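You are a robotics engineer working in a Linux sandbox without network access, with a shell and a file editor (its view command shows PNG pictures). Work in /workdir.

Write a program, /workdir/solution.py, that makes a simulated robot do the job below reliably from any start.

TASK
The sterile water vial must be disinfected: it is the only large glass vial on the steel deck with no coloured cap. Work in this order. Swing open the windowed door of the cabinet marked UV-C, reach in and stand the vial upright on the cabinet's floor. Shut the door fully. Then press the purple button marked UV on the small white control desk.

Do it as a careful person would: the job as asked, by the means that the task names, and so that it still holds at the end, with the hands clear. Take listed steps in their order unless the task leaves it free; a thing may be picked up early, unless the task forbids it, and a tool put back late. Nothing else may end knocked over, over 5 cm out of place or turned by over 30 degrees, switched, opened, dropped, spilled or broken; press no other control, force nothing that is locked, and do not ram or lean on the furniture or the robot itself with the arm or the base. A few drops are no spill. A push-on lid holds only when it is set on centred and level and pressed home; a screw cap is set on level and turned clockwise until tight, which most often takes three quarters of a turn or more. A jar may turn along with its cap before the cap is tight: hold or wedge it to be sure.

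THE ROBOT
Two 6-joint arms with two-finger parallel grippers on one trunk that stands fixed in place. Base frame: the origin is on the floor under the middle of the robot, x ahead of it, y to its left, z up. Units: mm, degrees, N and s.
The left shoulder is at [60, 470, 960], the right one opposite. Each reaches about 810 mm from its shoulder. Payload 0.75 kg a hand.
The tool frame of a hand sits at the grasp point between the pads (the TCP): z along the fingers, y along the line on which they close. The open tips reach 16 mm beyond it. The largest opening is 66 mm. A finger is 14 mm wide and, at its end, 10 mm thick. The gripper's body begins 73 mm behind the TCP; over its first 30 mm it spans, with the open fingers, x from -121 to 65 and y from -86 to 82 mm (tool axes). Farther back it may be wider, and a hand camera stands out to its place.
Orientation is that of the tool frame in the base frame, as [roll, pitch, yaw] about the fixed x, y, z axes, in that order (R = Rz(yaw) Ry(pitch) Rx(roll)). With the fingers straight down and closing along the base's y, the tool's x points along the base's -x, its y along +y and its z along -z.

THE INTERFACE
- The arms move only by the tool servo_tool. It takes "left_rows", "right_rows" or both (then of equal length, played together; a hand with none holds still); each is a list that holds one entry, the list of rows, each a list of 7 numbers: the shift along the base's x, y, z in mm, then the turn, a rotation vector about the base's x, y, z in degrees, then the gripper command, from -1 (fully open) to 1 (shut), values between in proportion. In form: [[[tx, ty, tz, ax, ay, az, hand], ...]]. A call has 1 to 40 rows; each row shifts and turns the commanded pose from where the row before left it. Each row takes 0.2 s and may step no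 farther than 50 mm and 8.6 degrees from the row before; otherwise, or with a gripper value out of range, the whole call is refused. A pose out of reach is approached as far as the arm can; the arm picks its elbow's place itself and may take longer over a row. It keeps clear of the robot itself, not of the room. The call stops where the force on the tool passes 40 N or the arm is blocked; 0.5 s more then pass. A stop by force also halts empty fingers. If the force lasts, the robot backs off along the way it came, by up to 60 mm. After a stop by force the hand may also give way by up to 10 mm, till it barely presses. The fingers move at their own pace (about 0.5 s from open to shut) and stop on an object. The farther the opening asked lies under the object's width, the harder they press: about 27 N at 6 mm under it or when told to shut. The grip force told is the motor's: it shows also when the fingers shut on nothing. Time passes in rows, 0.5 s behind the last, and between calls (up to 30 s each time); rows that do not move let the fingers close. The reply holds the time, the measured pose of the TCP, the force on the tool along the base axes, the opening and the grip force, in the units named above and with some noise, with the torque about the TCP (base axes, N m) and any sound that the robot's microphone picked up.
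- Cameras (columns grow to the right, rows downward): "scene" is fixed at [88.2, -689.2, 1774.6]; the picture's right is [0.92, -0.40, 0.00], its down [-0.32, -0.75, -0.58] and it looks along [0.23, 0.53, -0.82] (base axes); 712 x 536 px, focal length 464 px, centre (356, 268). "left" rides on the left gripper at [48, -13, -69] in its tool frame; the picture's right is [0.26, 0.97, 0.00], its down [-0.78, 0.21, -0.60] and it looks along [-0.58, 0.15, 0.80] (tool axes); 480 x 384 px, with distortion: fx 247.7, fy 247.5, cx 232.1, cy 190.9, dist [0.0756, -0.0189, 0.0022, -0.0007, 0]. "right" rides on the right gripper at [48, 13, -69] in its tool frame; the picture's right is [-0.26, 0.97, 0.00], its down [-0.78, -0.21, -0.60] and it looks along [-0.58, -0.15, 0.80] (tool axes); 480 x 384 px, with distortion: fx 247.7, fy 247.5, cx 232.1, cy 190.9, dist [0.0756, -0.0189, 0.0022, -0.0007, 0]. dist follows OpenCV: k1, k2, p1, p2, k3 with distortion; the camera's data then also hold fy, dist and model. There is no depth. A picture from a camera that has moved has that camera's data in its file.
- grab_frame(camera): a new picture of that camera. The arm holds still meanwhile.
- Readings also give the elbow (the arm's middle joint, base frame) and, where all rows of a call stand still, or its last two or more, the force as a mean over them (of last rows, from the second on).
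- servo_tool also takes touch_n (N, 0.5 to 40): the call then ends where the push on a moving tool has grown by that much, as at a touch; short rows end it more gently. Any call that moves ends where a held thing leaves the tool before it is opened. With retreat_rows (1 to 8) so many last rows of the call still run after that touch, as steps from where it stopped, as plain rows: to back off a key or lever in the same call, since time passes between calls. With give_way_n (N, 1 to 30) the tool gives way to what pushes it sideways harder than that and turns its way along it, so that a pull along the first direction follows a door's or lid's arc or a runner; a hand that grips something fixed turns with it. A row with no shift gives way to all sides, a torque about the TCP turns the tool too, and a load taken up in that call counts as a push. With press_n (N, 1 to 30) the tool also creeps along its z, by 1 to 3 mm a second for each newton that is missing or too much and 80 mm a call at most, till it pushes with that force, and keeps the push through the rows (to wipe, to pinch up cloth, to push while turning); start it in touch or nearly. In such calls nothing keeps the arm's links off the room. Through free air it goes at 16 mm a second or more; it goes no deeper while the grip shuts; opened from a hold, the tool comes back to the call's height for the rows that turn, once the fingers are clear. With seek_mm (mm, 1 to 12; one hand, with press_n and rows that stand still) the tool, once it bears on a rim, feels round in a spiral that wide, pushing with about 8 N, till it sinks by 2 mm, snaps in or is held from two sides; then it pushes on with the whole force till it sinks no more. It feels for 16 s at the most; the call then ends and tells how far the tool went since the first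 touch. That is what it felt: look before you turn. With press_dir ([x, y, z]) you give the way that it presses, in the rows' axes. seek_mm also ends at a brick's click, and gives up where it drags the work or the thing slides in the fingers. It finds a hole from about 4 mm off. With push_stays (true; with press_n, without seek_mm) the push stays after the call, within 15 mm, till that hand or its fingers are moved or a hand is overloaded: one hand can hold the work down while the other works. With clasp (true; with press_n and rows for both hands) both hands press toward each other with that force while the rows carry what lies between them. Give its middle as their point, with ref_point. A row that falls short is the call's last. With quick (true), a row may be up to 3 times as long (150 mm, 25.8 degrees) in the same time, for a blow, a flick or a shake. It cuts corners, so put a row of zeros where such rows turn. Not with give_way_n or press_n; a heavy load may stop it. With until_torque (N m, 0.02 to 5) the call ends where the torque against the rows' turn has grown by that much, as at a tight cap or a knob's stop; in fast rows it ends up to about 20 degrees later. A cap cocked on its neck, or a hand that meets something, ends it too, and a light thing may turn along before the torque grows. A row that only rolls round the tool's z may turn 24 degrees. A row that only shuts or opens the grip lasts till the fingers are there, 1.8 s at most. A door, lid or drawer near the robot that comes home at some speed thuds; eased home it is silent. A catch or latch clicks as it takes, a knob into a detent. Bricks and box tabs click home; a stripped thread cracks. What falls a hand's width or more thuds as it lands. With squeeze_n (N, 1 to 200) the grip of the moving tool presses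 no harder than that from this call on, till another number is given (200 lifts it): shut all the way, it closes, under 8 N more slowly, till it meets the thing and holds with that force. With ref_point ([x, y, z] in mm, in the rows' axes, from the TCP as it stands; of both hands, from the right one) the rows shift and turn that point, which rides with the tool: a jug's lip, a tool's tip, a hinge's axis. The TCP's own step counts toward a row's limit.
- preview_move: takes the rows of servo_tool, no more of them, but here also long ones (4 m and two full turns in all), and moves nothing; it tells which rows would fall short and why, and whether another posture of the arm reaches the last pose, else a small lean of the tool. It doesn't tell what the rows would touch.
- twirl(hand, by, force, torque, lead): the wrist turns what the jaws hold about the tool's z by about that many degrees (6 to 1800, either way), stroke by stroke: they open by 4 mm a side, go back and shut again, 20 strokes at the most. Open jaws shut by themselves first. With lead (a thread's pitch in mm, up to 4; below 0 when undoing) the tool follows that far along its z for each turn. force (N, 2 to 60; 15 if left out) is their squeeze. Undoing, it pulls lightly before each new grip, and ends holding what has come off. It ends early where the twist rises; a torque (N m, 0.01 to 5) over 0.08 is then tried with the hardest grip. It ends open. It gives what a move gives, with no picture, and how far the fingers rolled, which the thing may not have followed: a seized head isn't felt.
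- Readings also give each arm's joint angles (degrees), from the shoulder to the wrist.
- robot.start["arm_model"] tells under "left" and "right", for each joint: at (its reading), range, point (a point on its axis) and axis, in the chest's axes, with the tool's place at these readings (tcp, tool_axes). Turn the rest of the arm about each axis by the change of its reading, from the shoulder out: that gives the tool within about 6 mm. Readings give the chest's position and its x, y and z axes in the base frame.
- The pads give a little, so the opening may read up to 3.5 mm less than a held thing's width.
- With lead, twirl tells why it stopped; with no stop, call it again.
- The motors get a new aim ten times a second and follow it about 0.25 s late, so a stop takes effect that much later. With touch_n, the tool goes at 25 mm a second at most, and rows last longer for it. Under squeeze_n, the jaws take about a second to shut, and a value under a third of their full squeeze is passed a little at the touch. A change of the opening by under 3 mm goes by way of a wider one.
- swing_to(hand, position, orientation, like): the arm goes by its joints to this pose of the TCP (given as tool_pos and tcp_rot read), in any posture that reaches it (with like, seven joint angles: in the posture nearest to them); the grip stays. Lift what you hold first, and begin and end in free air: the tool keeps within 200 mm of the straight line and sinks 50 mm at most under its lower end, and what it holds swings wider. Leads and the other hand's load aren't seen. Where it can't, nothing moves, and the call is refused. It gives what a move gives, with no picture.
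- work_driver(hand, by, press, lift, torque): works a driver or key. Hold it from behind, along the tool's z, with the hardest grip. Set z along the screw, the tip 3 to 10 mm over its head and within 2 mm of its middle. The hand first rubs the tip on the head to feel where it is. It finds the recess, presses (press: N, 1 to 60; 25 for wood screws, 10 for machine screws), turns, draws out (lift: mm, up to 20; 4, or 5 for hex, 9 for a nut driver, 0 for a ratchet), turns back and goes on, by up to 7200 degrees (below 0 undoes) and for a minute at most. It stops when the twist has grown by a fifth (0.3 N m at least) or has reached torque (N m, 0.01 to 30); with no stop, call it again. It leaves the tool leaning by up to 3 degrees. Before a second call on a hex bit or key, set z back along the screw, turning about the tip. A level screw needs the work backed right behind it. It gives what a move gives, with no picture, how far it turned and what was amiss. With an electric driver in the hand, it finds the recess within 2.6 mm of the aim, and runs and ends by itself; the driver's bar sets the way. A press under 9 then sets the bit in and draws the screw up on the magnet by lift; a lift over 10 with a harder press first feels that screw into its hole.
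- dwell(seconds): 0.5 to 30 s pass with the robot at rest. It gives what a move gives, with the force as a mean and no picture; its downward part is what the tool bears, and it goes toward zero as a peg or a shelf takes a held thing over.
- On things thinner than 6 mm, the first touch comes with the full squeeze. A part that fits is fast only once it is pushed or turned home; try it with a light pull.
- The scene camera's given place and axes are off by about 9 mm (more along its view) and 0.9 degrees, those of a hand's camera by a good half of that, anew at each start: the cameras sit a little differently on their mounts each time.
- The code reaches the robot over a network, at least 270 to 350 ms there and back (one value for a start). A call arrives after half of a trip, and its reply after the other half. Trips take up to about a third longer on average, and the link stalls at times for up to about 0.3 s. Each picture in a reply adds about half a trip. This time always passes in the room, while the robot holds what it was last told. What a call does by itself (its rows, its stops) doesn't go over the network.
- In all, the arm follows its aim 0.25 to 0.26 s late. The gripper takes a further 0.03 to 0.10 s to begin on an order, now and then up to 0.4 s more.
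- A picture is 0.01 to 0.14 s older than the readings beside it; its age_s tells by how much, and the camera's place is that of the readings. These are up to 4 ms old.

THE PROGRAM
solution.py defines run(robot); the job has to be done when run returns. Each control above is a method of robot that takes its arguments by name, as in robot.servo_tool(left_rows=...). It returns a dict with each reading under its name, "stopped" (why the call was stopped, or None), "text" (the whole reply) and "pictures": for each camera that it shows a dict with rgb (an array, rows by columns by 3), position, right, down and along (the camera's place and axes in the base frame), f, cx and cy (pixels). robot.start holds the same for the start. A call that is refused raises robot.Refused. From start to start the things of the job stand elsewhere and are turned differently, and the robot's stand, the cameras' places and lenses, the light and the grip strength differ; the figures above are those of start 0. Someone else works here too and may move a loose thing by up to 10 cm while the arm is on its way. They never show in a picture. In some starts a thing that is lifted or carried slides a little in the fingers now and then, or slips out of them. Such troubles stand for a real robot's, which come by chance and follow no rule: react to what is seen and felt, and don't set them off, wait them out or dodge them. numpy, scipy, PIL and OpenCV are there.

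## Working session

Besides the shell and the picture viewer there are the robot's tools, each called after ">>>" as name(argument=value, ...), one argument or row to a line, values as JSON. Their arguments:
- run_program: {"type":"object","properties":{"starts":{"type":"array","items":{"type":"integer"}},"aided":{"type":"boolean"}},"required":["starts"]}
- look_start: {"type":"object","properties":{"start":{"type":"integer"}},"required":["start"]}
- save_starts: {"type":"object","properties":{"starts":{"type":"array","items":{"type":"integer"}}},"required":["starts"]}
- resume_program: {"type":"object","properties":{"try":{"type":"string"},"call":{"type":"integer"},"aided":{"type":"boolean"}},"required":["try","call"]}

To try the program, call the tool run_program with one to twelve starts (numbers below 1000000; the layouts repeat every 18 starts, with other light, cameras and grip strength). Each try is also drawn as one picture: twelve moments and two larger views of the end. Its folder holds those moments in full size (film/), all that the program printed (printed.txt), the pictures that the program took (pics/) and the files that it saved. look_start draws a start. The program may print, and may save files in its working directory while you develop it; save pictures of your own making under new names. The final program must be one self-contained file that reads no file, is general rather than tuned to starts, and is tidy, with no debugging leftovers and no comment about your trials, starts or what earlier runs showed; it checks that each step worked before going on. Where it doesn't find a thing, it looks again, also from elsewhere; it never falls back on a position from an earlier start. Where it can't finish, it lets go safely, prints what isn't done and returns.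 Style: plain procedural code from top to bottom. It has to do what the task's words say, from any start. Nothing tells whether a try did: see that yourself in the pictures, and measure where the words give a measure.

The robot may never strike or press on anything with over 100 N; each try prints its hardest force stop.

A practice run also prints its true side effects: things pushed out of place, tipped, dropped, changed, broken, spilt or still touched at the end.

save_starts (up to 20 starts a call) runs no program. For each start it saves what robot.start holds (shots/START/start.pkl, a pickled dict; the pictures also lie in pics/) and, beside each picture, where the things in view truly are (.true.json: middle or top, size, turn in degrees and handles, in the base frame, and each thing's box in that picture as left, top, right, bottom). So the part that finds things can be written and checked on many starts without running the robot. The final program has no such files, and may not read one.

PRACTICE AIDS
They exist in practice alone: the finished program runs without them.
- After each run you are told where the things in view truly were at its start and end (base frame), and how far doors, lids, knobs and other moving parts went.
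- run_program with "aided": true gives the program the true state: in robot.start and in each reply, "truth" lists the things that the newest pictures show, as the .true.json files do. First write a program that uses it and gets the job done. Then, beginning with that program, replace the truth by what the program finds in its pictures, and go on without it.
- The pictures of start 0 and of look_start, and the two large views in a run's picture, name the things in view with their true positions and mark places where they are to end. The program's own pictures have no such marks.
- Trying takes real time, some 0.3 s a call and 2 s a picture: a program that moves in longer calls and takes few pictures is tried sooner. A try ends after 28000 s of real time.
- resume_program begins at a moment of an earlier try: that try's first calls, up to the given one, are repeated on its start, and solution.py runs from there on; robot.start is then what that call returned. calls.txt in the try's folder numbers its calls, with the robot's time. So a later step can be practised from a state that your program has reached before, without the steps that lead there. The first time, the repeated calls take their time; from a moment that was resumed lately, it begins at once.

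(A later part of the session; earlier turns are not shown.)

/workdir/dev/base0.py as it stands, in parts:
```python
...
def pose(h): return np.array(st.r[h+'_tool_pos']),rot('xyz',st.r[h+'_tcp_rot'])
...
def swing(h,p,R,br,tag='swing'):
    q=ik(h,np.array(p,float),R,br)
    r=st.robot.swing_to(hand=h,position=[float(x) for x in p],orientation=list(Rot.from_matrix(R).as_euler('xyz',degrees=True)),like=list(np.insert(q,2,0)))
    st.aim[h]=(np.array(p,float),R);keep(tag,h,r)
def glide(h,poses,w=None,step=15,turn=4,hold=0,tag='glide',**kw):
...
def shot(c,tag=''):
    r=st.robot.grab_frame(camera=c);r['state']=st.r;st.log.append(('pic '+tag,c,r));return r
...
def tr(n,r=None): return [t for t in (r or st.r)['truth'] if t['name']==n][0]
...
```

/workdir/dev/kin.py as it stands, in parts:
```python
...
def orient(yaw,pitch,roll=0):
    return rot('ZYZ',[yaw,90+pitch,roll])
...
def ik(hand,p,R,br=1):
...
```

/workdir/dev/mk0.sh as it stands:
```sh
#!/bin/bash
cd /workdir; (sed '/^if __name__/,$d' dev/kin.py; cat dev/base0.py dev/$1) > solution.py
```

View /tmp/a.png

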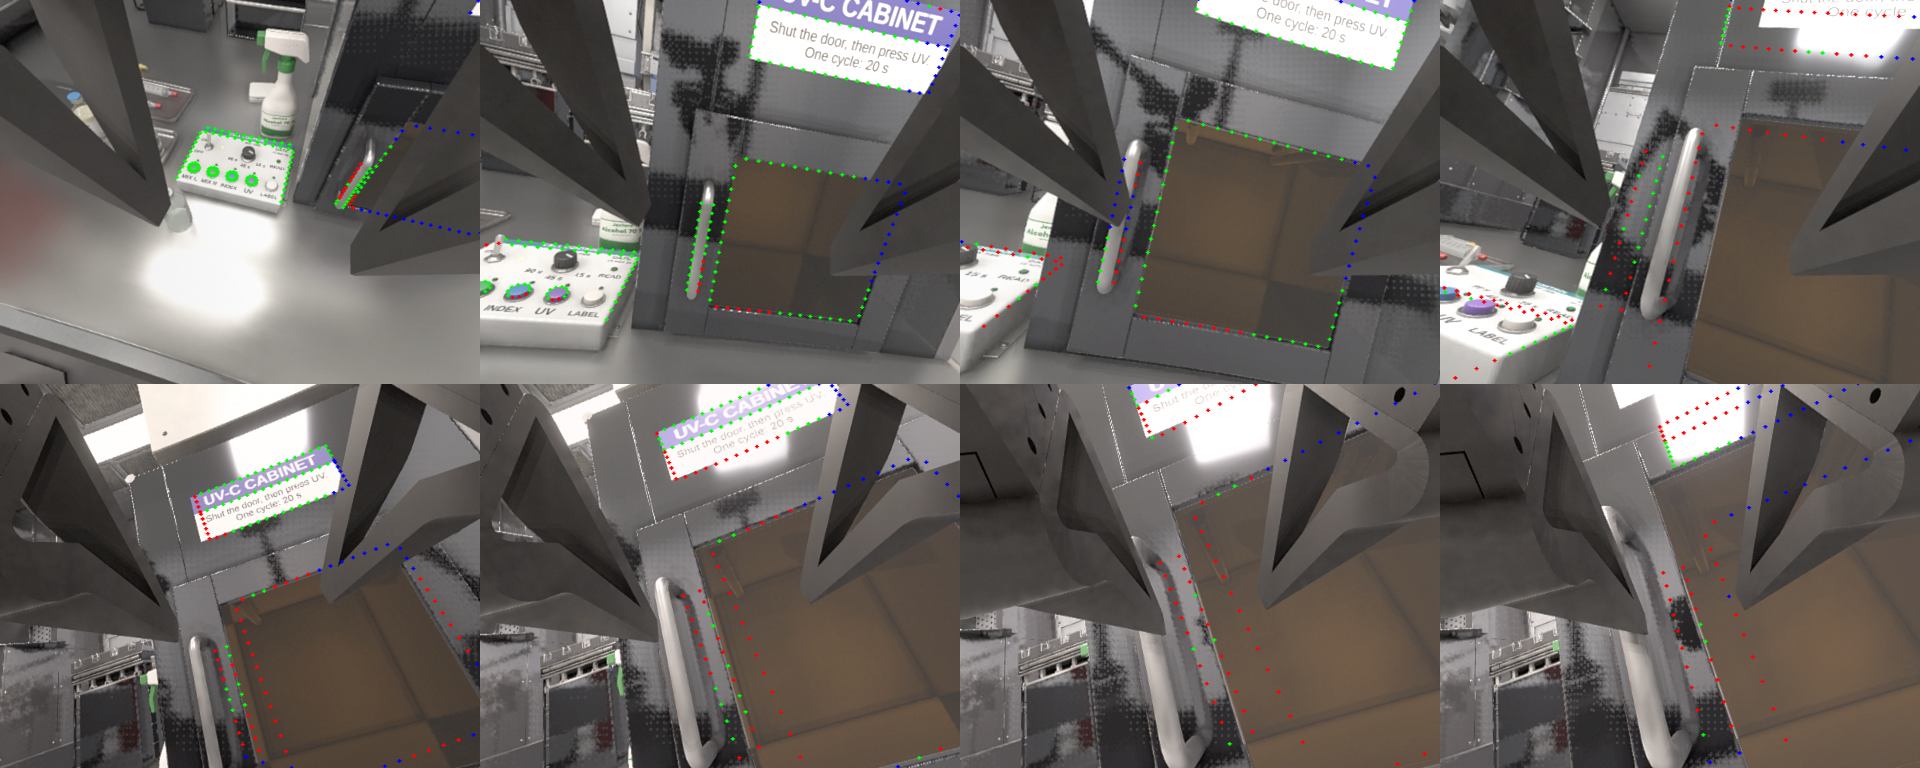

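```bash
cd /workdir; cat > dev/t2.py <<'E'
def main():
    H=np.array(tr('ultraviolet cabinet door')['pivot'])
    def go(h,p,y,pt,roll=0,hold=1):
        glide(h,[(H+p,orient(y,pt,roll))],step=25,turn=6,hold=hold);shot(h)
    p,R=pose('left')
    glide('left',[(p*[0,1,0]+[300,0,1120],orient(0,90))],step=25,turn=6)
    p,R=pose('right')
    glide('right',[(p*[0,1,0]+[300,0,1100],orient(0,90))],step=25,turn=6)
    go('left',(-200,420,1080),0,80)
    go('left',(-200,330,1040),-20,50)
    go('left',(-170,260,980),-15,45)
    go('left',(-120,230,930),-10,40)
    go('left',(-200,330,1040),-20,50)
    go('left',(-120,400,980),0,60)
    go('left',(-20,420,930),0,85)
    go('left',(-120,400,980),0,60)
    glide('left',[((330,420,1100),orient(0,85))],step=25,turn=6)
    swing('right',(310,-400,1100),orient(15,90),1);shot('right')
    swing('right',(330,-200,1100),orient(45,0),-1)
    go('right',(-200,150,1050),25,35)
    go('right',(-200,190,1020),20,40)
    go('right',(-170,210,980),20,30)
    go('right',(-120,235,955),20,20)
    go('right',(-90,245,945),20,15)
    go('right',(-120,235,955),20,20)
    go('right',(-170,210,980),20,30)
    go('right',(-240,100,980),45,25)
E
dev/mk0.sh t2.py; cd dev; python3 - <<'E'
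from kin import *
np.set_printoptions(precision=0,suppress=True)
for H in [(494,-135,0),(494,-285,0),(544,-235,0)]:
    print(H,ik('right',np.array([330,-200,1100]),orient(45,0),-1))
    for p,y,pt in [((-200,150,1050),25,35),((-200,190,1020),20,40),((-170,210,980),20,30),((-120,235,955),20,20),((-90,245,945),20,15),((-240,100,980),45,25)]:
        print('  R',ik('right',np.add(H,p),orient(y,pt),-1))
    for p,y,pt in [((-200,420,1080),0,80),((-200,330,1040),-20,50),((-170,260,980),-15,45),((-120,230,930),-10,40),((-120,400,980),0,60),((-20,420,930),0,85)]:
        print('  L',ik('left',np.add(H,p),orient(y,pt),1))
E
```

```text
(494, -135, 0) [ 45. -25. 147.   0. -32.   0.]
  R [  78.   15.   89.  124.  -52. -100.]
  R [  79.   26.   74.  130.  -60. -102.]
  R [ 78.  33.  76. 114. -53. -87.]
  R [ 75.  43.  70.  98. -51. -76.]
  R [ 72.  48.  65.  90. -50. -72.]
  R [ 78.   4. 125.  72. -31. -54.]
  L [ 43. -16. 104.  -7.  85.  43.]
  L [ 64. -18. 121. -35.  51.  60.]
  L [ 68.   1. 116. -52.  45.  85.]
  L [ 65.  16. 109. -67.  43. 102.]
  L [ 44.  -8. 120. -27.  49.  58.]
  L [25. 19. 90. -2. 67. 26.]
(494, -285, 0) [ 45. -25. 147.   0. -32.   0.]
  R [ 72. -12. 122. 120. -44. -98.]
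  R [ 74.  -1. 112. 125. -49. -95.]
  R [ 73.   8. 116. 100. -45. -70.]
  R [ 69.  20. 112.  78. -46. -51.]
  R [ 66.  25. 109.  68. -48. -44.]
  R [ 67. -22. 153.  56. -24. -44.]
  L [59.  6. 79. -9. 90. 59.]
  L [ 73.   8.  92. -37.  59.  67.]
  L [ 74.  26.  79. -46.  58.  79.]
  L [ 72.  40.  68. -53.  57.  86.]
  L [ 59.  13.  93. -29.  60.  71.]
  L [40. 35. 63. -3. 78. 41.]
(544, -235, 0) [ 45. -25. 147.   0. -32.   0.]
  R [  67.   -0.  109.  123.  -40. -103.]
  R [  69.   11.   98.  128.  -47. -102.]
  R [ 69.  19. 100. 104. -42. -79.]
  R [ 65.  29.  95.  82. -42. -61.]
  R [ 63.  35.  90.  73. -43. -54.]
  R [ 61.  -9. 141.  42. -21. -33.]
  L [49.  4. 82. -8. 88. 49.]
  L [ 64.   3.  99. -34.  52.  59.]
  L [ 67.  21.  88. -47.  50.  76.]
  L [ 65.  35.  78. -56.  49.  86.]
  L [ 49.  11.  96. -27.  55.  61.]
  L [33. 38. 58. -3. 80. 33.]
```

>>> run_program(
  starts=[6,4,2,12],
  aided=true,
)

```text
start 6: the program ran to its end; ended at 48 s after 38 calls; force stops 0; side effects: none; picture: runs/005_start6/film.png
truly, at the start (base frame, mm): ultraviolet cabinet door middle [500.0, 15.0, 930.0], turned to 0.0 degrees (shut 0.0, open 120.0); sterile water vial middle [407.0, 402.0, 833.0], turned 118.0 degrees; ultraviolet start button middle [511.0, 286.0, 822.0], slid to -0.0 (shut 0.0, open 4.0); carousel index button middle [511.0, 327.0, 822.0], slid to -0.0 (shut 0.0, open 4.0); label print button middle [511.0, 246.0, 822.0], slid to -0.0 (shut 0.0, open 4.0); right mixer button middle [511.0, 368.0, 822.0], slid to -0.0 (shut 0.0, open 4.0); left mixer button middle [511.0, 409.0, 822.0], slid to -0.0 (shut 0.0, open 4.0); mix time dial middle [573.0, 310.0, 828.0], turned to -60.0 degrees (shut -60.0, open 60.0); flip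 cap middle [553.0, 532.0, 893.0], turned -96.0 degrees; cell power switch middle [583.0, 400.0, 838.0], turned to 22.0 degrees (shut -22.0, open 22.0); spray bottle trigger middle [695.0, 310.0, 960.0], turned to -0.0 degrees (shut 0.0, open 20.0)
truly, at the end (base frame, mm): ultraviolet cabinet door middle [500.0, 15.0, 930.0], turned to 0.0 degrees (shut 0.0, open 120.0); sterile water vial middle [407.0, 402.0, 833.0], turned 118.0 degrees; ultraviolet start button middle [511.0, 286.0, 822.0], slid to -0.0 (shut 0.0, open 4.0); flip cap middle [553.0, 532.0, 893.0], turned -96.0 degrees; left mixer button middle [511.0, 409.0, 822.0], slid to -0.0 (shut 0.0, open 4.0); right mixer button middle [511.0, 368.0, 822.0], slid to -0.0 (shut 0.0, open 4.0); carousel index button middle [511.0, 327.0, 822.0], slid to -0.0 (shut 0.0, open 4.0); cell power switch middle [583.0, 400.0, 838.0], turned to 22.0 degrees (shut -22.0, open 22.0); large meropenem vial middle [553.0, 532.0, 837.0], turned -96.0 degrees; label print button middle [511.0, 246.0, 822.0], slid to -0.0 (shut 0.0, open 4.0); mix time dial middle [573.0, 310.0, 828.0], turned to -60.0 degrees (shut -60.0, open 60.0); large ampicillin vial middle [564.0, 600.0, 837.0], turned -111.0 degrees; spray bottle trigger middle [695.0, 310.0, 960.0], turned to -0.0 degrees (shut 0.0, open 20.0); steel vial tray middle [550.0, 600.0, 789.0], turned -89.0 degrees; large vancomycin vial middle [563.0, 668.0, 837.0], turned -89.0 degrees
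truly, parts that move: ultraviolet cabinet door turns from 0 (shut) to 120 (open) degrees: 0 at the start, 0 to 0 on the way, 0 at the end; ultraviolet start button slides from 0 (shut) to 4 (open) mm: -0 at the start, -0 to -0 on the way, -0 at the end; carousel index button slides from 0 (shut) to 4 (open) mm: -0 at the start, -0 to -0 on the way, -0 at the end; label print button slides from 0 (shut) to 4 (open) mm: -0 at the start, -0 to -0 on the way, -0 at the end; right mixer button slides from 0 (shut) to 4 (open) mm: -0 at the start, -0 to -0 on the way, -0 at the end; left mixer button slides from 0 (shut) to 4 (open) mm: -0 at the start, -0 to -0 on the way, -0 at the end; mix time dial turns from -60 (shut) to 60 (open) degrees: -60 at the start, -60 to -60 on the way, -60 at the end; cell power switch turns from -22 (shut) to 22 (open) degrees: 22 at the start, 22 to 22 on the way, 22 at the end
8] err [-2.9  5.2 -2.2] [ 0.4  0.1 -0.4] F [-7.   9.3  2.8] w 66.0 0.1 q [ 65.  15. 111. -67.  42. 102.]  
  14.0 glide      l p [ 294.1  193.4 1033.8] err [ 0.1 -1.6 -6.2] [ 0.3 -0.  -0.5] F [  5.3 -11.    1.1] w 66.0 0.0 q [ 64. -17. 122. -36.  50.  60.]  
  16.5 glide      l p [368.7 267.4 980.6] err [-5.3  2.4  0.6] [-0.1  0.2 -0.3] F [-6.8  4.  -0.4] w 66.0 0.0 q [ 44.  -9. 121. -27.  49.  58.]  
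  18.9 glide      l p [470.7 288.  928.4] err [-3.3  3.  -1.6] [ 0.   0.  -0.2] F [-13.7   5.6  -2.4] w 66.0 0.0 q [25. 18. 91. -2. 66. 26.]  
  21.4 glide      l p [373.9 268.  973.7] err [-0.1  3.  -6.3] [ 0.7  0.7 -0.1] F [10.  -8.5  1.3] w 66.0 0.0 q [ 43.  -7. 120. -27.  49.  58.]  
  24.4 glide      l p [ 330.2  420.  1096.7] err [ 0.2  0.  -3.3] [-0.1  0.5 -0.2] F [-4.4  0.8 -8.2] w 66.0 0.0 q [ 11. -19. 102.  -1.  92.  11.]  
  26.4 swing      r p [ 315.  -400.6 1093.5] err [ 5.  -0.6 -6.5] [-0.3  1.3 -0.2] F [12.8  1.4  5.4] w 65.9 0.1 q [ 15. -17. 101.   0.  97.   0.]  
solution.py:57: UserWarning: Gimbal lock detected. Setting third angle to zero since it is not possible to uniquely determine all angles.
  try: main()
  30.3 swing      r p [ 333.5 -198.8 1090.5] err [ 3.5  1.2 -9.5] [-1.2  1.  -0.4] F [10.6  8.3  0.6] w 65.9 0.0 q [ 45. -24. 147.   1. -31.  -1.]  
  33.1 glide      r p [ 294.9   11.9 1040.3] err [ 0.9 -3.1 -9.7] [-0.7  0.1 -0. ] F [ -1.9 -16.7  -3.7] w 65.9 0.0 q [ 78.  15.  91. 123. -52. -99.]  
  34.9 glide      r p [ 293.2   51.4 1010.3] err [-0.8 -3.6 -9.7] [-0.7  0.1 -0.2] F [ -2.2 -20.   -4.4] w 65.9 0.1 q [  79.   26.   76.  130.  -59. -101.]  
  36.9 glide      r p [322.4  73.4 976.1] err [-1.6 -1.6 -3.9] [-0.4  0.3  0.1] F [-1.4  1.9  5.6] w 65.9 0.0 q [ 78.  33.  77. 114. -53. -87.]  
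  39.0 glide      r p [371.1  94.3 942.6] err [ -2.9  -5.7 -12.4] [-1.2  0.5  0.1] F [ -7.  -18.7   2.4] w 65.9 0.1 q [ 75.  43.  72.  97. -51. -75.]  
  40.8 glide      r p [403.1 104.2 934.7] err [ -0.9  -5.8 -10.3] [-1.2  0.7 -0.2] F [ -8.  -18.8   3.8] w 65.9 0.1 q [ 72.  48.  67.  91. -50. -72.]  
  42.6 glide      r p [373.9  96.4 923.2] err [ -0.1  -3.6 -31.8] [-2.5  0.9 -0. ] F [ 7.2 21.2 -7.1] w 65.9 0.0 q [ 75.  45.  71.  98. -51. -76.]  
  44.6 glide      r p [325.3  74.7 952.1] err [  1.3  -0.3 -27.9] [-2.4  0.7 -0.2] F [ 5.2 20.8 -4.6] w 65.9 0.0 q [ 78.  36.  76. 114. -53. -87.]  
  47.4 glide      r p [252.3 -34.7 963.6] err [ -1.7   0.3 -16.4] [-1.7  0.5 -0.2] F [ 2.1 14.7 -4.9] w 65.9 0.0 q [ 78.   6. 125.  73. -32. -54.]

start 4: the program ran to its end; ended at 51 s after 38 calls; force stops 0; side effects: none; picture: runs/005_start4/film.png
truly, at the start (base frame, mm): ultraviolet cabinet door middle [500.0, -135.0, 930.0], turned to 0.0 degrees (shut 0.0, open 120.0); sterile water vial middle [446.0, 241.0, 833.0], turned 21.0 degrees; ultraviolet start button middle [511.0, 137.0, 822.0], slid to -0.0 (shut 0.0, open 4.0); label print button middle [511.0, 96.0, 822.0], slid to -0.0 (shut 0.0, open 4.0); carousel index button middle [511.0, 177.0, 822.0], slid to -0.0 (shut 0.0, open 4.0); right mixer button middle [511.0, 218.0, 822.0], slid to -0.0 (shut 0.0, open 4.0); left mixer button middle [511.0, 259.0, 822.0], slid to -0.0 (shut 0.0, open 4.0); mix time dial middle [573.0, 160.0, 828.0], turned to -60.0 degrees (shut -60.0, open 60.0); cell power switch middle [583.0, 250.0, 838.0], turned to 22.0 degrees (shut -22.0, open 22.0); spray bottle trigger middle [695.0, 160.0, 960.0], turned to -0.0 degrees (shut 0.0, open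 20.0); flip cap middle [553.0, 382.0, 893.0], turned -96.0 degrees
truly, at the end (base frame, mm): ultraviolet cabinet door middle [500.0, -135.0, 930.0], turned to 0.0 degrees (shut 0.0, open 120.0); sterile water vial middle [446.0, 241.0, 833.0], turned 21.0 degrees; ultraviolet start button middle [511.0, 137.0, 822.0], slid to -0.0 (shut 0.0, open 4.0); flip cap middle [553.0, 382.0, 893.0], turned -96.0 degrees; flip cap middle [564.0, 450.0, 893.0], turned -111.0 degrees; flip cap middle [563.0, 518.0, 893.0], turned -89.0 degrees; large meropenem vial middle [553.0, 382.0, 837.0], turned -96.0 degrees; large ampicillin vial middle [564.0, 450.0, 837.0], turned -111.0 degrees; left mixer button middle [511.0, 259.0, 822.0], slid to -0.0 (shut 0.0, open 4.0); large vancomycin vial middle [563.0, 518.0, 837.0], turned -89.0 degrees; steel vial tray middle [550.0, 450.0, 789.0], turned -89.0 degrees; right mixer button middle [511.0, 218.0, 822.0], slid to -0.0 (shut 0.0, open 4.0); cell power switch middle [583.0, 250.0, 838.0], turned to 22.0 degrees (shut -22.0, open 22.0); label print button middle [511.0, 96.0, 822.0], slid to -0.0 (shut 0.0, open 4.0); carousel index button middle [511.0, 177.0, 822.0], slid to -0.0 (shut 0.0, open 4.0); mix time dial middle [573.0, 160.0, 828.0], turned to -60.0 degrees (shut -60.0, open 60.0)
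truly, parts that move: ultraviolet cabinet door turns from 0 (shut) to 120 (open) degrees: 0 at the start, 0 to 0 on the way, 0 at the end; ultraviolet start button slides from 0 (shut) to 4 (open) mm: -0 at the start, -0 to -0 on the way, -0 at the end; label print button slides from 0 (shut) to 4 (open) mm: -0 at the start, -0 to -0 on the way, -0 at the end; carousel index button slides from 0 (shut) to 4 (open) mm: -0 at the start, -0 to -0 on the way, -0 at the end; right mixer button slides from 0 (shut) to 4 (open) mm: -0 at the start, -0 to -0 on the way, -0 at the end; left mixer button slides from 0 (shut) to 4 (open) mm: -0 at the start, -0 to -0 on the way, -0 at the end; mix time dial turns from -60 (shut) to 60 (open) degrees: -60 at the start, -60 to -60 on the way, -60 at the end; cell power switch turns from -22 (shut) to 22 (open) degrees: 22 at the start, 22 to 22 on the way, 22 at the end
51.9 928.1] err [-2.9  3.1 -1.9] [ 0.4  0.1 -1. ] F [-5.9 18.   1. ] w 65.9 0.1 q [ 72.  39.  70. -54.  56.  86.]  
  14.6 glide      l p [ 296.4   42.4 1030.4] err [ 2.4 -2.6 -9.6] [ 0.8  0.2 -0.5] F [  5.7 -14.9   0.6] w 65.9 0.2 q [ 73.  10.  92. -37.  58.  67.]  
  17.2 glide      l p [371.4 116.7 985.1] err [-2.6  1.7  5.1] [-0.3 -0.2 -0.9] F [-5.   9.7 -1.8] w 65.9 0.0 q [ 59.  12.  94. -29.  60.  70.]  
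  19.8 glide      l p [470.6 136.8 931.6] err [-3.4  1.8  1.6] [-0.5  0.1 -0.1] F [-16.5  12.4  -3.7] w 65.9 0.0 q [40. 34. 64. -3. 78. 40.]  
  22.3 glide      l p [375.1 116.1 971. ] err [ 1.1  1.1 -9. ] [ 1.   1.  -0.4] F [  7.8 -12.3  -0.6] w 65.9 0.1 q [ 58.  14.  93. -29.  60.  70.]  
  26.5 glide      l p [ 331.4  420.6 1097.2] err [ 1.4  0.6 -2.8] [-0.6  1.  -0. ] F [ 0.3 -1.9 -6.3] w 65.9 0.0 q [ 10. -18. 102.  -0.  92.  10.]  
  28.2 swing      r p [ 312.6 -397.8 1093.8] err [ 2.6  2.2 -6.2] [-0.3  1.7  0.1] F [11.5  3.8  8.1] w 66.3 0.0 q [ 16. -17. 101.   0.  97.   1.]  
solution.py:57: UserWarning: Gimbal lock detected. Setting third angle to zero since it is not possible to uniquely determine all angles.
  try: main()
  32.3 swing      r p [ 332.6 -198.5 1090.1] err [ 2.6  1.5 -9.9] [-1.3  1.1 -0.1] F [10.8  9.1  1.4] w 66.3 0.1 q [ 45. -24. 147.   0. -31.  -0.]  
  34.7 glide      r p [ 294.  -137.  1045.2] err [ 0.  -2.  -4.8] [-0.4  0.4 -0. ] F [ -2.3 -12.2  -4.7] w 66.3 0.0 q [ 72. -12. 122. 121. -44. -98.]  
  36.7 glide      r p [ 294.5  -97.6 1015.3] err [ 0.5 -2.6 -4.7] [-0.9  0.4  0.2] F [ -1.5 -12.3  -2.5] w 66.3 0.0 q [ 74.  -0. 113. 125. -49. -96.]  
  38.9 glide      r p [322.1 -74.4 978.7] err [-1.9  0.6 -1.3] [-0.   0.4 -0.2] F [-0.7  2.   6. ] w 66.3 0.1 q [ 74.   8. 116. 101. -45. -71.]  
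  41.1 glide      r p [370.9 -52.7 947.2] err [-3.1 -2.7 -7.8] [-0.9  0.8  0.2] F [ -4.6 -11.9   3.5] w 66.3 0.1 q [ 69.  20. 113.  78. -46. -51.]  
  43.1 glide      r p [400.7 -42.3 936.5] err [-3.3 -2.3 -8.5] [-0.8  1.  -0. ] F [ -5.2 -11.    4.7] w 66.3 0.1 q [ 66.  26. 109.  69. -48. -44.]  
  45.2 glide      r p [375.  -50.9 933.9] err [  1.   -0.9 -21.1] [-2.1  0.9 -0.2] F [ 5.  14.5 -8.1] w 66.3 0.0 q [ 69.  22. 112.  78. -46. -51.]  
  47.4 glide      r p [325.5 -75.2 963.5] err [  1.5  -0.2 -16.5] [-1.7  0.5 -0.1] F [ 4.4 15.3 -4.5] w 66.3 0.0 q [ 73.  10. 116. 100. -45. -70.]  
  50.1 glide      r p [ 253.8 -183.9  973. ] err [-0.2  1.1 -7. ] [-1.1  0.6 -0.2] F [ 1.6 14.1 -4.1] w 66.3 0.0 q [ 68. -21. 152.  57. -24. -45.]

start 2: the program ran to its end; ended at 52 s after 38 calls; force stops 0; side effects: none; picture: runs/005_start2/film.png
truly, at the start (base frame, mm): ultraviolet cabinet door middle [550.0, -85.0, 930.0], turned to 0.0 degrees (shut 0.0, open 120.0); sterile water vial middle [439.0, 251.0, 833.0], turned 93.0 degrees; ultraviolet start button middle [561.0, 186.0, 822.0], slid to -0.0 (shut 0.0, open 4.0); carousel index button middle [561.0, 227.0, 822.0], slid to -0.0 (shut 0.0, open 4.0); right mixer button middle [561.0, 268.0, 822.0], slid to -0.0 (shut 0.0, open 4.0); label print button middle [561.0, 146.0, 822.0], slid to -0.0 (shut 0.0, open 4.0); left mixer button middle [561.0, 309.0, 822.0], slid to -0.0 (shut 0.0, open 4.0); mix time dial middle [623.0, 210.0, 828.0], turned to -60.0 degrees (shut -60.0, open 60.0); cell power switch middle [633.0, 300.0, 838.0], turned to 22.0 degrees (shut -22.0, open 22.0); flip cap middle [603.0, 432.0, 893.0], turned -96.0 degrees; spray bottle trigger middle [745.0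, 210.0, 960.0], turned to -0.0 degrees (shut 0.0, open 20.0); large meropenem vial middle [603.0, 432.0, 837.0], turned -96.0 degrees; spray bottle middle [750.0, 180.0, 892.0], turned -80.0 degrees; right cell drawer middle [391.0, 80.0, 635.0], slid to 0.0 (shut 0.0, open 360.0); large ampicillin vial middle [614.0, 500.0, 837.0], turned -111.0 degrees
truly, at the end (base frame, mm): ultraviolet cabinet door middle [550.0, -85.0, 930.0], turned to 0.0 degrees (shut 0.0, open 120.0); sterile water vial middle [439.0, 251.0, 833.0], turned 93.0 degrees; ultraviolet start button middle [561.0, 186.0, 822.0], slid to -0.0 (shut 0.0, open 4.0); flip cap middle [603.0, 432.0, 893.0], turned -96.0 degrees; flip cap middle [614.0, 500.0, 893.0], turned -111.0 degrees; left mixer button middle [561.0, 309.0, 822.0], slid to -0.0 (shut 0.0, open 4.0); large meropenem vial middle [603.0, 432.0, 837.0], turned -96.0 degrees; right mixer button middle [561.0, 268.0, 822.0], slid to -0.0 (shut 0.0, open 4.0); large ampicillin vial middle [614.0, 500.0, 837.0], turned -111.0 degrees; right cell drawer middle [391.0, 80.0, 635.0], slid to 0.0 (shut 0.0, open 360.0); label print button middle [561.0, 146.0, 822.0], slid to -0.0 (shut 0.0, open 4.0); carousel index button middle [561.0, 227.0, 822.0], slid to -0.0 (shut 0.0, open 4.0); large vancomycin vial middle [613.0, 568.0, 837.0], turned -89.0 degrees; cell power switch middle [633.0, 300.0, 838.0], turned to 22.0 degrees (shut -22.0, open 22.0); steel vial tray middle [600.0, 500.0, 789.0], turned -89.0 degrees
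truly, parts that move: ultraviolet cabinet door turns from 0 (shut) to 120 (open) degrees: 0 at the start, 0 to 0 on the way, 0 at the end; ultraviolet start button slides from 0 (shut) to 4 (open) mm: -0 at the start, -0 to -0 on the way, -0 at the end; carousel index button slides from 0 (shut) to 4 (open) mm: -0 at the start, -0 to -0 on the way, -0 at the end; right mixer button slides from 0 (shut) to 4 (open) mm: -0 at the start, -0 to -0 on the way, -0 at the end; label print button slides from 0 (shut) to 4 (open) mm: -0 at the start, -0 to -0 on the way, -0 at the end; left mixer button slides from 0 (shut) to 4 (open) mm: -0 at the start, -0 to -0 on the way, -0 at the end; mix time dial turns from -60 (shut) to 60 (open) degrees: -60 at the start, -60 to -60 on the way, -60 at the end; cell power switch turns from -22 (shut) to 22 (open) degrees: 22 at the start, 22 to 22 on the way, 22 at the end
  3.9 -1.6] [ 0.4 -0.1 -0.5] F [-8.3 14.4  1.2] w 65.8 0.1 q [ 64.  34.  80. -56.  48.  86.]  
  15.3 glide      l p [ 344.9   92.4 1029.4] err [  0.9  -2.6 -10.6] [ 0.8  0.2 -0.5] F [  7.6 -15.    0.2] w 65.8 0.1 q [ 64.   4.  99. -35.  51.  59.]  
  17.8 glide      l p [421.5 167.2 981.5] err [-2.5  2.2  1.5] [ 0.3 -0.5 -0.5] F [-9.5 11.4 -3.4] w 65.8 0.1 q [ 49.  10.  97. -28.  55.  61.]  
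  20.4 glide      l p [521.2 186.9 928.4] err [-2.8  1.9 -1.6] [-0.2 -0.2 -0. ] F [-19.4  11.5  -3.2] w 65.8 0.1 q [32. 37. 60. -3. 78. 33.]  
  23.2 glide      l p [425.5 165.3 968.2] err [  1.5   0.3 -11.8] [ 0.9  1.  -0.1] F [ 12.  -12.6   0. ] w 65.8 0.1 q [ 49.  13.  96. -27.  55.  61.]  
  27.0 glide      l p [ 332.5  418.  1095.6] err [ 2.5 -2.  -4.4] [-0.4  0.9  0.1] F [ 1.7 -1.6 -7.4] w 65.8 0.0 q [ 11. -18. 102.  -0.  92.  11.]  
  29.2 swing      r p [ 313.1 -400.7 1093.5] err [ 3.1 -0.7 -6.5] [-0.5  1.3  0. ] F [12.   2.7  6.7] w 66.2 0.2 q [ 15. -17. 102.  -0.  97.   0.]  
solution.py:57: UserWarning: Gimbal lock detected. Setting third angle to zero since it is not possible to uniquely determine all angles.
  try: main()
  33.3 swing      r p [ 332.5 -198.6 1090.2] err [ 2.5  1.4 -9.8] [-1.1  1.1 -0.2] F [10.5  7.7  0. ] w 66.2 0.2 q [ 45. -24. 147.   0. -31.  -0.]  
  35.8 glide      r p [ 343.4  -88.2 1043.1] err [-0.6 -3.2 -6.9] [-0.6  0.4  0. ] F [ -4.  -13.1  -3.6] w 66.2 0.0 q [  67.    0.  110.  123.  -40. -103.]  
  37.8 glide      r p [ 341.7  -49.6 1013.2] err [-2.3 -4.6 -6.8] [-0.9  0.4  0.1] F [ -3.8 -14.   -1.3] w 66.2 0.0 q [  69.   10.   99.  128.  -47. -102.]  
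  40.0 glide      r p [371.6 -24.8 978.1] err [-2.4  0.2 -1.9] [-0.4  0.3 -0. ] F [-1.3  2.3  5.1] w 66.2 0.0 q [ 69.  19. 100. 104. -42. -79.]  
  42.2 glide      r p [420.5  -2.3 946.9] err [-3.5 -2.3 -8.1] [-1.   1.   0.3] F [ -5.8 -12.7   3.5] w 66.2 0.0 q [ 65.  29.  96.  83. -42. -62.]  
  44.1 glide      r p [450.3   7.6 935.7] err [-3.7 -2.4 -9.3] [-1.1  1.   0.2] F [ -6.8 -12.5   4.4] w 66.2 0.1 q [ 63.  35.  91.  74. -43. -54.]  
  46.1 glide      r p [425.   -2.5 928.3] err [  1.   -2.5 -26.7] [-2.2  1.2 -0.4] F [ 6.3 15.  -7.3] w 66.2 0.1 q [ 65.  32.  95.  82. -42. -60.]  
  48.3 glide      r p [375.5 -23.3 956.6] err [  1.5   1.7 -23.4] [-2.   1.1  0. ] F [ 7.3 14.2 -5.2] w 66.2 0.0 q [ 68.  21. 100. 104. -42. -79.]  
  51.1 glide      r p [ 303.  -134.6  969.1] err [ -1.    0.4 -10.9] [-1.2  0.7  0.1] F [ 3.5 13.5 -5. ] w 66.2 0.1 q [ 61.  -7. 141.  42. -22. -33.]

start 12: the program ran to its end; ended at 50 s after 38 calls; force stops 0; side effects: none; picture: runs/005_start12/film.png
truly, at the start (base frame, mm): ultraviolet cabinet door middle [500.0, -35.0, 930.0], turned to 0.0 degrees (shut 0.0, open 120.0); sterile water vial middle [355.0, 323.0, 833.0], turned -21.0 degrees; ultraviolet start button middle [511.0, 237.0, 822.0], slid to -0.0 (shut 0.0, open 4.0); carousel index button middle [511.0, 277.0, 822.0], slid to -0.0 (shut 0.0, open 4.0); label print button middle [511.0, 196.0, 822.0], slid to -0.0 (shut 0.0, open 4.0); right mixer button middle [511.0, 318.0, 822.0], slid to -0.0 (shut 0.0, open 4.0); left mixer button middle [511.0, 359.0, 822.0], slid to -0.0 (shut 0.0, open 4.0); mix time dial middle [573.0, 260.0, 828.0], turned to -60.0 degrees (shut -60.0, open 60.0); cell power switch middle [583.0, 350.0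, 838.0], turned to 22.0 degrees (shut -22.0, open 22.0); spray bottle trigger middle [695.0, 260.0, 960.0], turned to -0.0 degrees (shut 0.0, open 20.0); spray bottle middle [700.0, 230.0, 892.0], turned -80.0 degrees; flip cap middle [564.0, 550.0, 893.0], turned -111.0 degrees; large ampicillin vial middle [564.0, 550.0, 837.0], turned -111.0 degrees
truly, at the end (base frame, mm): ultraviolet cabinet door middle [500.0, -35.0, 930.0], turned to 0.0 degrees (shut 0.0, open 120.0); sterile water vial middle [355.0, 323.0, 833.0], turned -21.0 degrees; ultraviolet start button middle [511.0, 237.0, 822.0], slid to -0.0 (shut 0.0, open 4.0); flip cap middle [553.0, 482.0, 893.0], turned -96.0 degrees; left mixer button middle [511.0, 359.0, 822.0], slid to -0.0 (shut 0.0, open 4.0); flip cap middle [564.0, 550.0, 893.0], turned -111.0 degrees; right mixer button middle [511.0, 318.0, 822.0], slid to -0.0 (shut 0.0, open 4.0); large meropenem vial middle [553.0, 482.0, 837.0], turned -96.0 degrees; carousel index button middle [511.0, 277.0, 822.0], slid to -0.0 (shut 0.0, open 4.0); cell power switch middle [583.0, 350.0, 838.0], turned to 22.0 degrees (shut -22.0, open 22.0); large ampicillin vial middle [564.0, 550.0, 837.0], turned -111.0 degrees; mix time dial middle [573.0, 260.0, 828.0], turned to -60.0 degrees (shut -60.0, open 60.0); label print button middle [511.0, 196.0, 822.0], slid to -0.0 (shut 0.0, open 4.0); steel vial tray middle [550.0, 550.0, 789.0], turned -89.0 degrees; large vancomycin vial middle [563.0, 618.0, 837.0], turned -89.0 degrees; spray bottle trigger middle [695.0, 260.0, 960.0], turned to -0.0 degrees (shut 0.0, open 20.0)
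truly, parts that move: ultraviolet cabinet door turns from 0 (shut) to 120 (open) degrees: 0 at the start, 0 to 0 on the way, 0 at the end; ultraviolet start button slides from 0 (shut) to 4 (open) mm: -0 at the start, -0 to -0 on the way, -0 at the end; carousel index button slides from 0 (shut) to 4 (open) mm: -0 at the start, -0 to -0 on the way, -0 at the end; label print button slides from 0 (shut) to 4 (open) mm: -0 at the start, -0 to -0 on the way, -0 at the end; right mixer button slides from 0 (shut) to 4 (open) mm: -0 at the start, -0 to -0 on the way, -0 at the end; left mixer button slides from 0 (shut) to 4 (open) mm: -0 at the start, -0 to -0 on the way, -0 at the end; mix time dial turns from -60 (shut) to 60 (open) degrees: -60 at the start, -60 to -60 on the way, -60 at the end; cell power switch turns from -22 (shut) to 22 (open) degrees: 22 at the start, 22 to 22 on the way, 22 at the end
2 928.1] err [-2.8  4.2 -1.9] [ 0.7  0.1 -0.8] F [-7.  13.1  1.6] w 66.1 0.0 q [ 68.  23.  99. -62.  47.  97.]  
  14.9 glide      l p [ 295.6  142.9 1034.5] err [ 1.6 -2.1 -5.5] [ 0.8  0.  -0.1] F [  7.2 -11.6   0.8] w 66.1 0.2 q [ 68.  -8. 113. -37.  53.  65.]  
  17.5 glide      l p [370.1 217.5 980.3] err [-3.9  2.5  0.3] [ 0.4 -0.2 -0.5] F [-8.2  8.2 -1.3] w 66.1 0.0 q [ 50.  -2. 113. -29.  52.  64.]  
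  20.0 glide      l p [470.  236.4 929. ] err [-4.   1.4 -1. ] [-0.3 -0.2 -0.2] F [-16.3   8.6  -2.8] w 66.1 0.2 q [31. 22. 85. -2. 69. 31.]  
  22.5 glide      l p [375.8 215.3 972.9] err [ 1.8  0.3 -7.1] [ 0.8  0.6 -0.3] F [ 10.1 -12.2   1. ] w 66.1 0.1 q [ 50.  -0. 112. -29.  52.  64.]  
  25.8 glide      l p [ 330.3  418.7 1095.6] err [ 0.3 -1.3 -4.4] [-0.3  0.7 -0.2] F [-0.8 -0.5 -8.5] w 66.1 0.1 q [ 11. -18. 102.  -0.  92.  11.]  
  27.9 swing      r p [ 314.3 -399.7 1094.8] err [ 4.3  0.3 -5.2] [-0.4  0.9  0. ] F [13.2  3.3  7. ] w 66.0 0.1 q [ 16. -17. 101.  -0.  97.   0.]  
solution.py:57: UserWarning: Gimbal lock detected. Setting third angle to zero since it is not possible to uniquely determine all angles.
  try: main()
  32.0 swing      r p [ 333.5 -199.  1091.3] err [ 3.5  1.  -8.7] [-1.1  1.   0. ] F [10.4  9.1  0.9] w 66.0 0.0 q [ 45. -24. 147.  -1. -31.   0.]  
  34.6 glide      r p [ 294.3  -38.  1042.4] err [ 0.3 -3.  -7.6] [-0.8  0.4  0.1] F [ -1.9 -16.   -3.9] w 66.0 0.0 q [ 77.   6. 102. 122. -49. -98.]  
  36.5 glide      r p [ 293.5    1.4 1011.7] err [-0.5 -3.6 -8.3] [-0.8  0.5 -0.1] F [ -2.3 -17.3  -4.1] w 66.0 0.1 q [ 78.  17.  90. 128. -55. -98.]  
  38.6 glide      r p [322.7  25.3 977.5] err [-1.3  0.3 -2.5] [-0.1  0.2  0. ] F [-0.6  4.6  5.8] w 66.0 0.0 q [ 77.  24.  92. 109. -50. -80.]  
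  40.7 glide      r p [371.2  46.7 946. ] err [-2.8 -3.3 -9. ] [-1.1  0.6  0. ] F [ -6.7 -16.9   2.3] w 66.0 0.1 q [ 73.  34.  87.  91. -49. -67.]  
  42.5 glide      r p [401.5  57.2 934.4] err [ -2.5  -2.8 -10.6] [-1.2  0.9  0. ] F [ -7.  -17.    3.7] w 66.0 0.1 q [ 71.  40.  83.  83. -49. -61.]  
  44.5 glide      r p [374.8  49.6 927.8] err [  0.8  -0.4 -27.2] [-2.3  0.9 -0.2] F [ 6.2 18.5 -6.2] w 66.0 0.0 q [ 73.  37.  86.  91. -49. -67.]  
  46.6 glide      r p [324.7  25.7 958.4] err [  0.7   0.7 -21.6] [-1.7  0.6 -0. ] F [ 6.1 18.5 -4.7] w 66.0 0.1 q [ 77.  26.  92. 109. -50. -80.]  
  49.4 glide      r p [253.6 -83.5 970. ] err [ -0.4   1.5 -10. ] [-1.4  0.4 -0.2] F [ 1.3 14.7 -4.1] w 66.0 0.0 q [ 76.  -2. 135.  68. -30. -50.]
```

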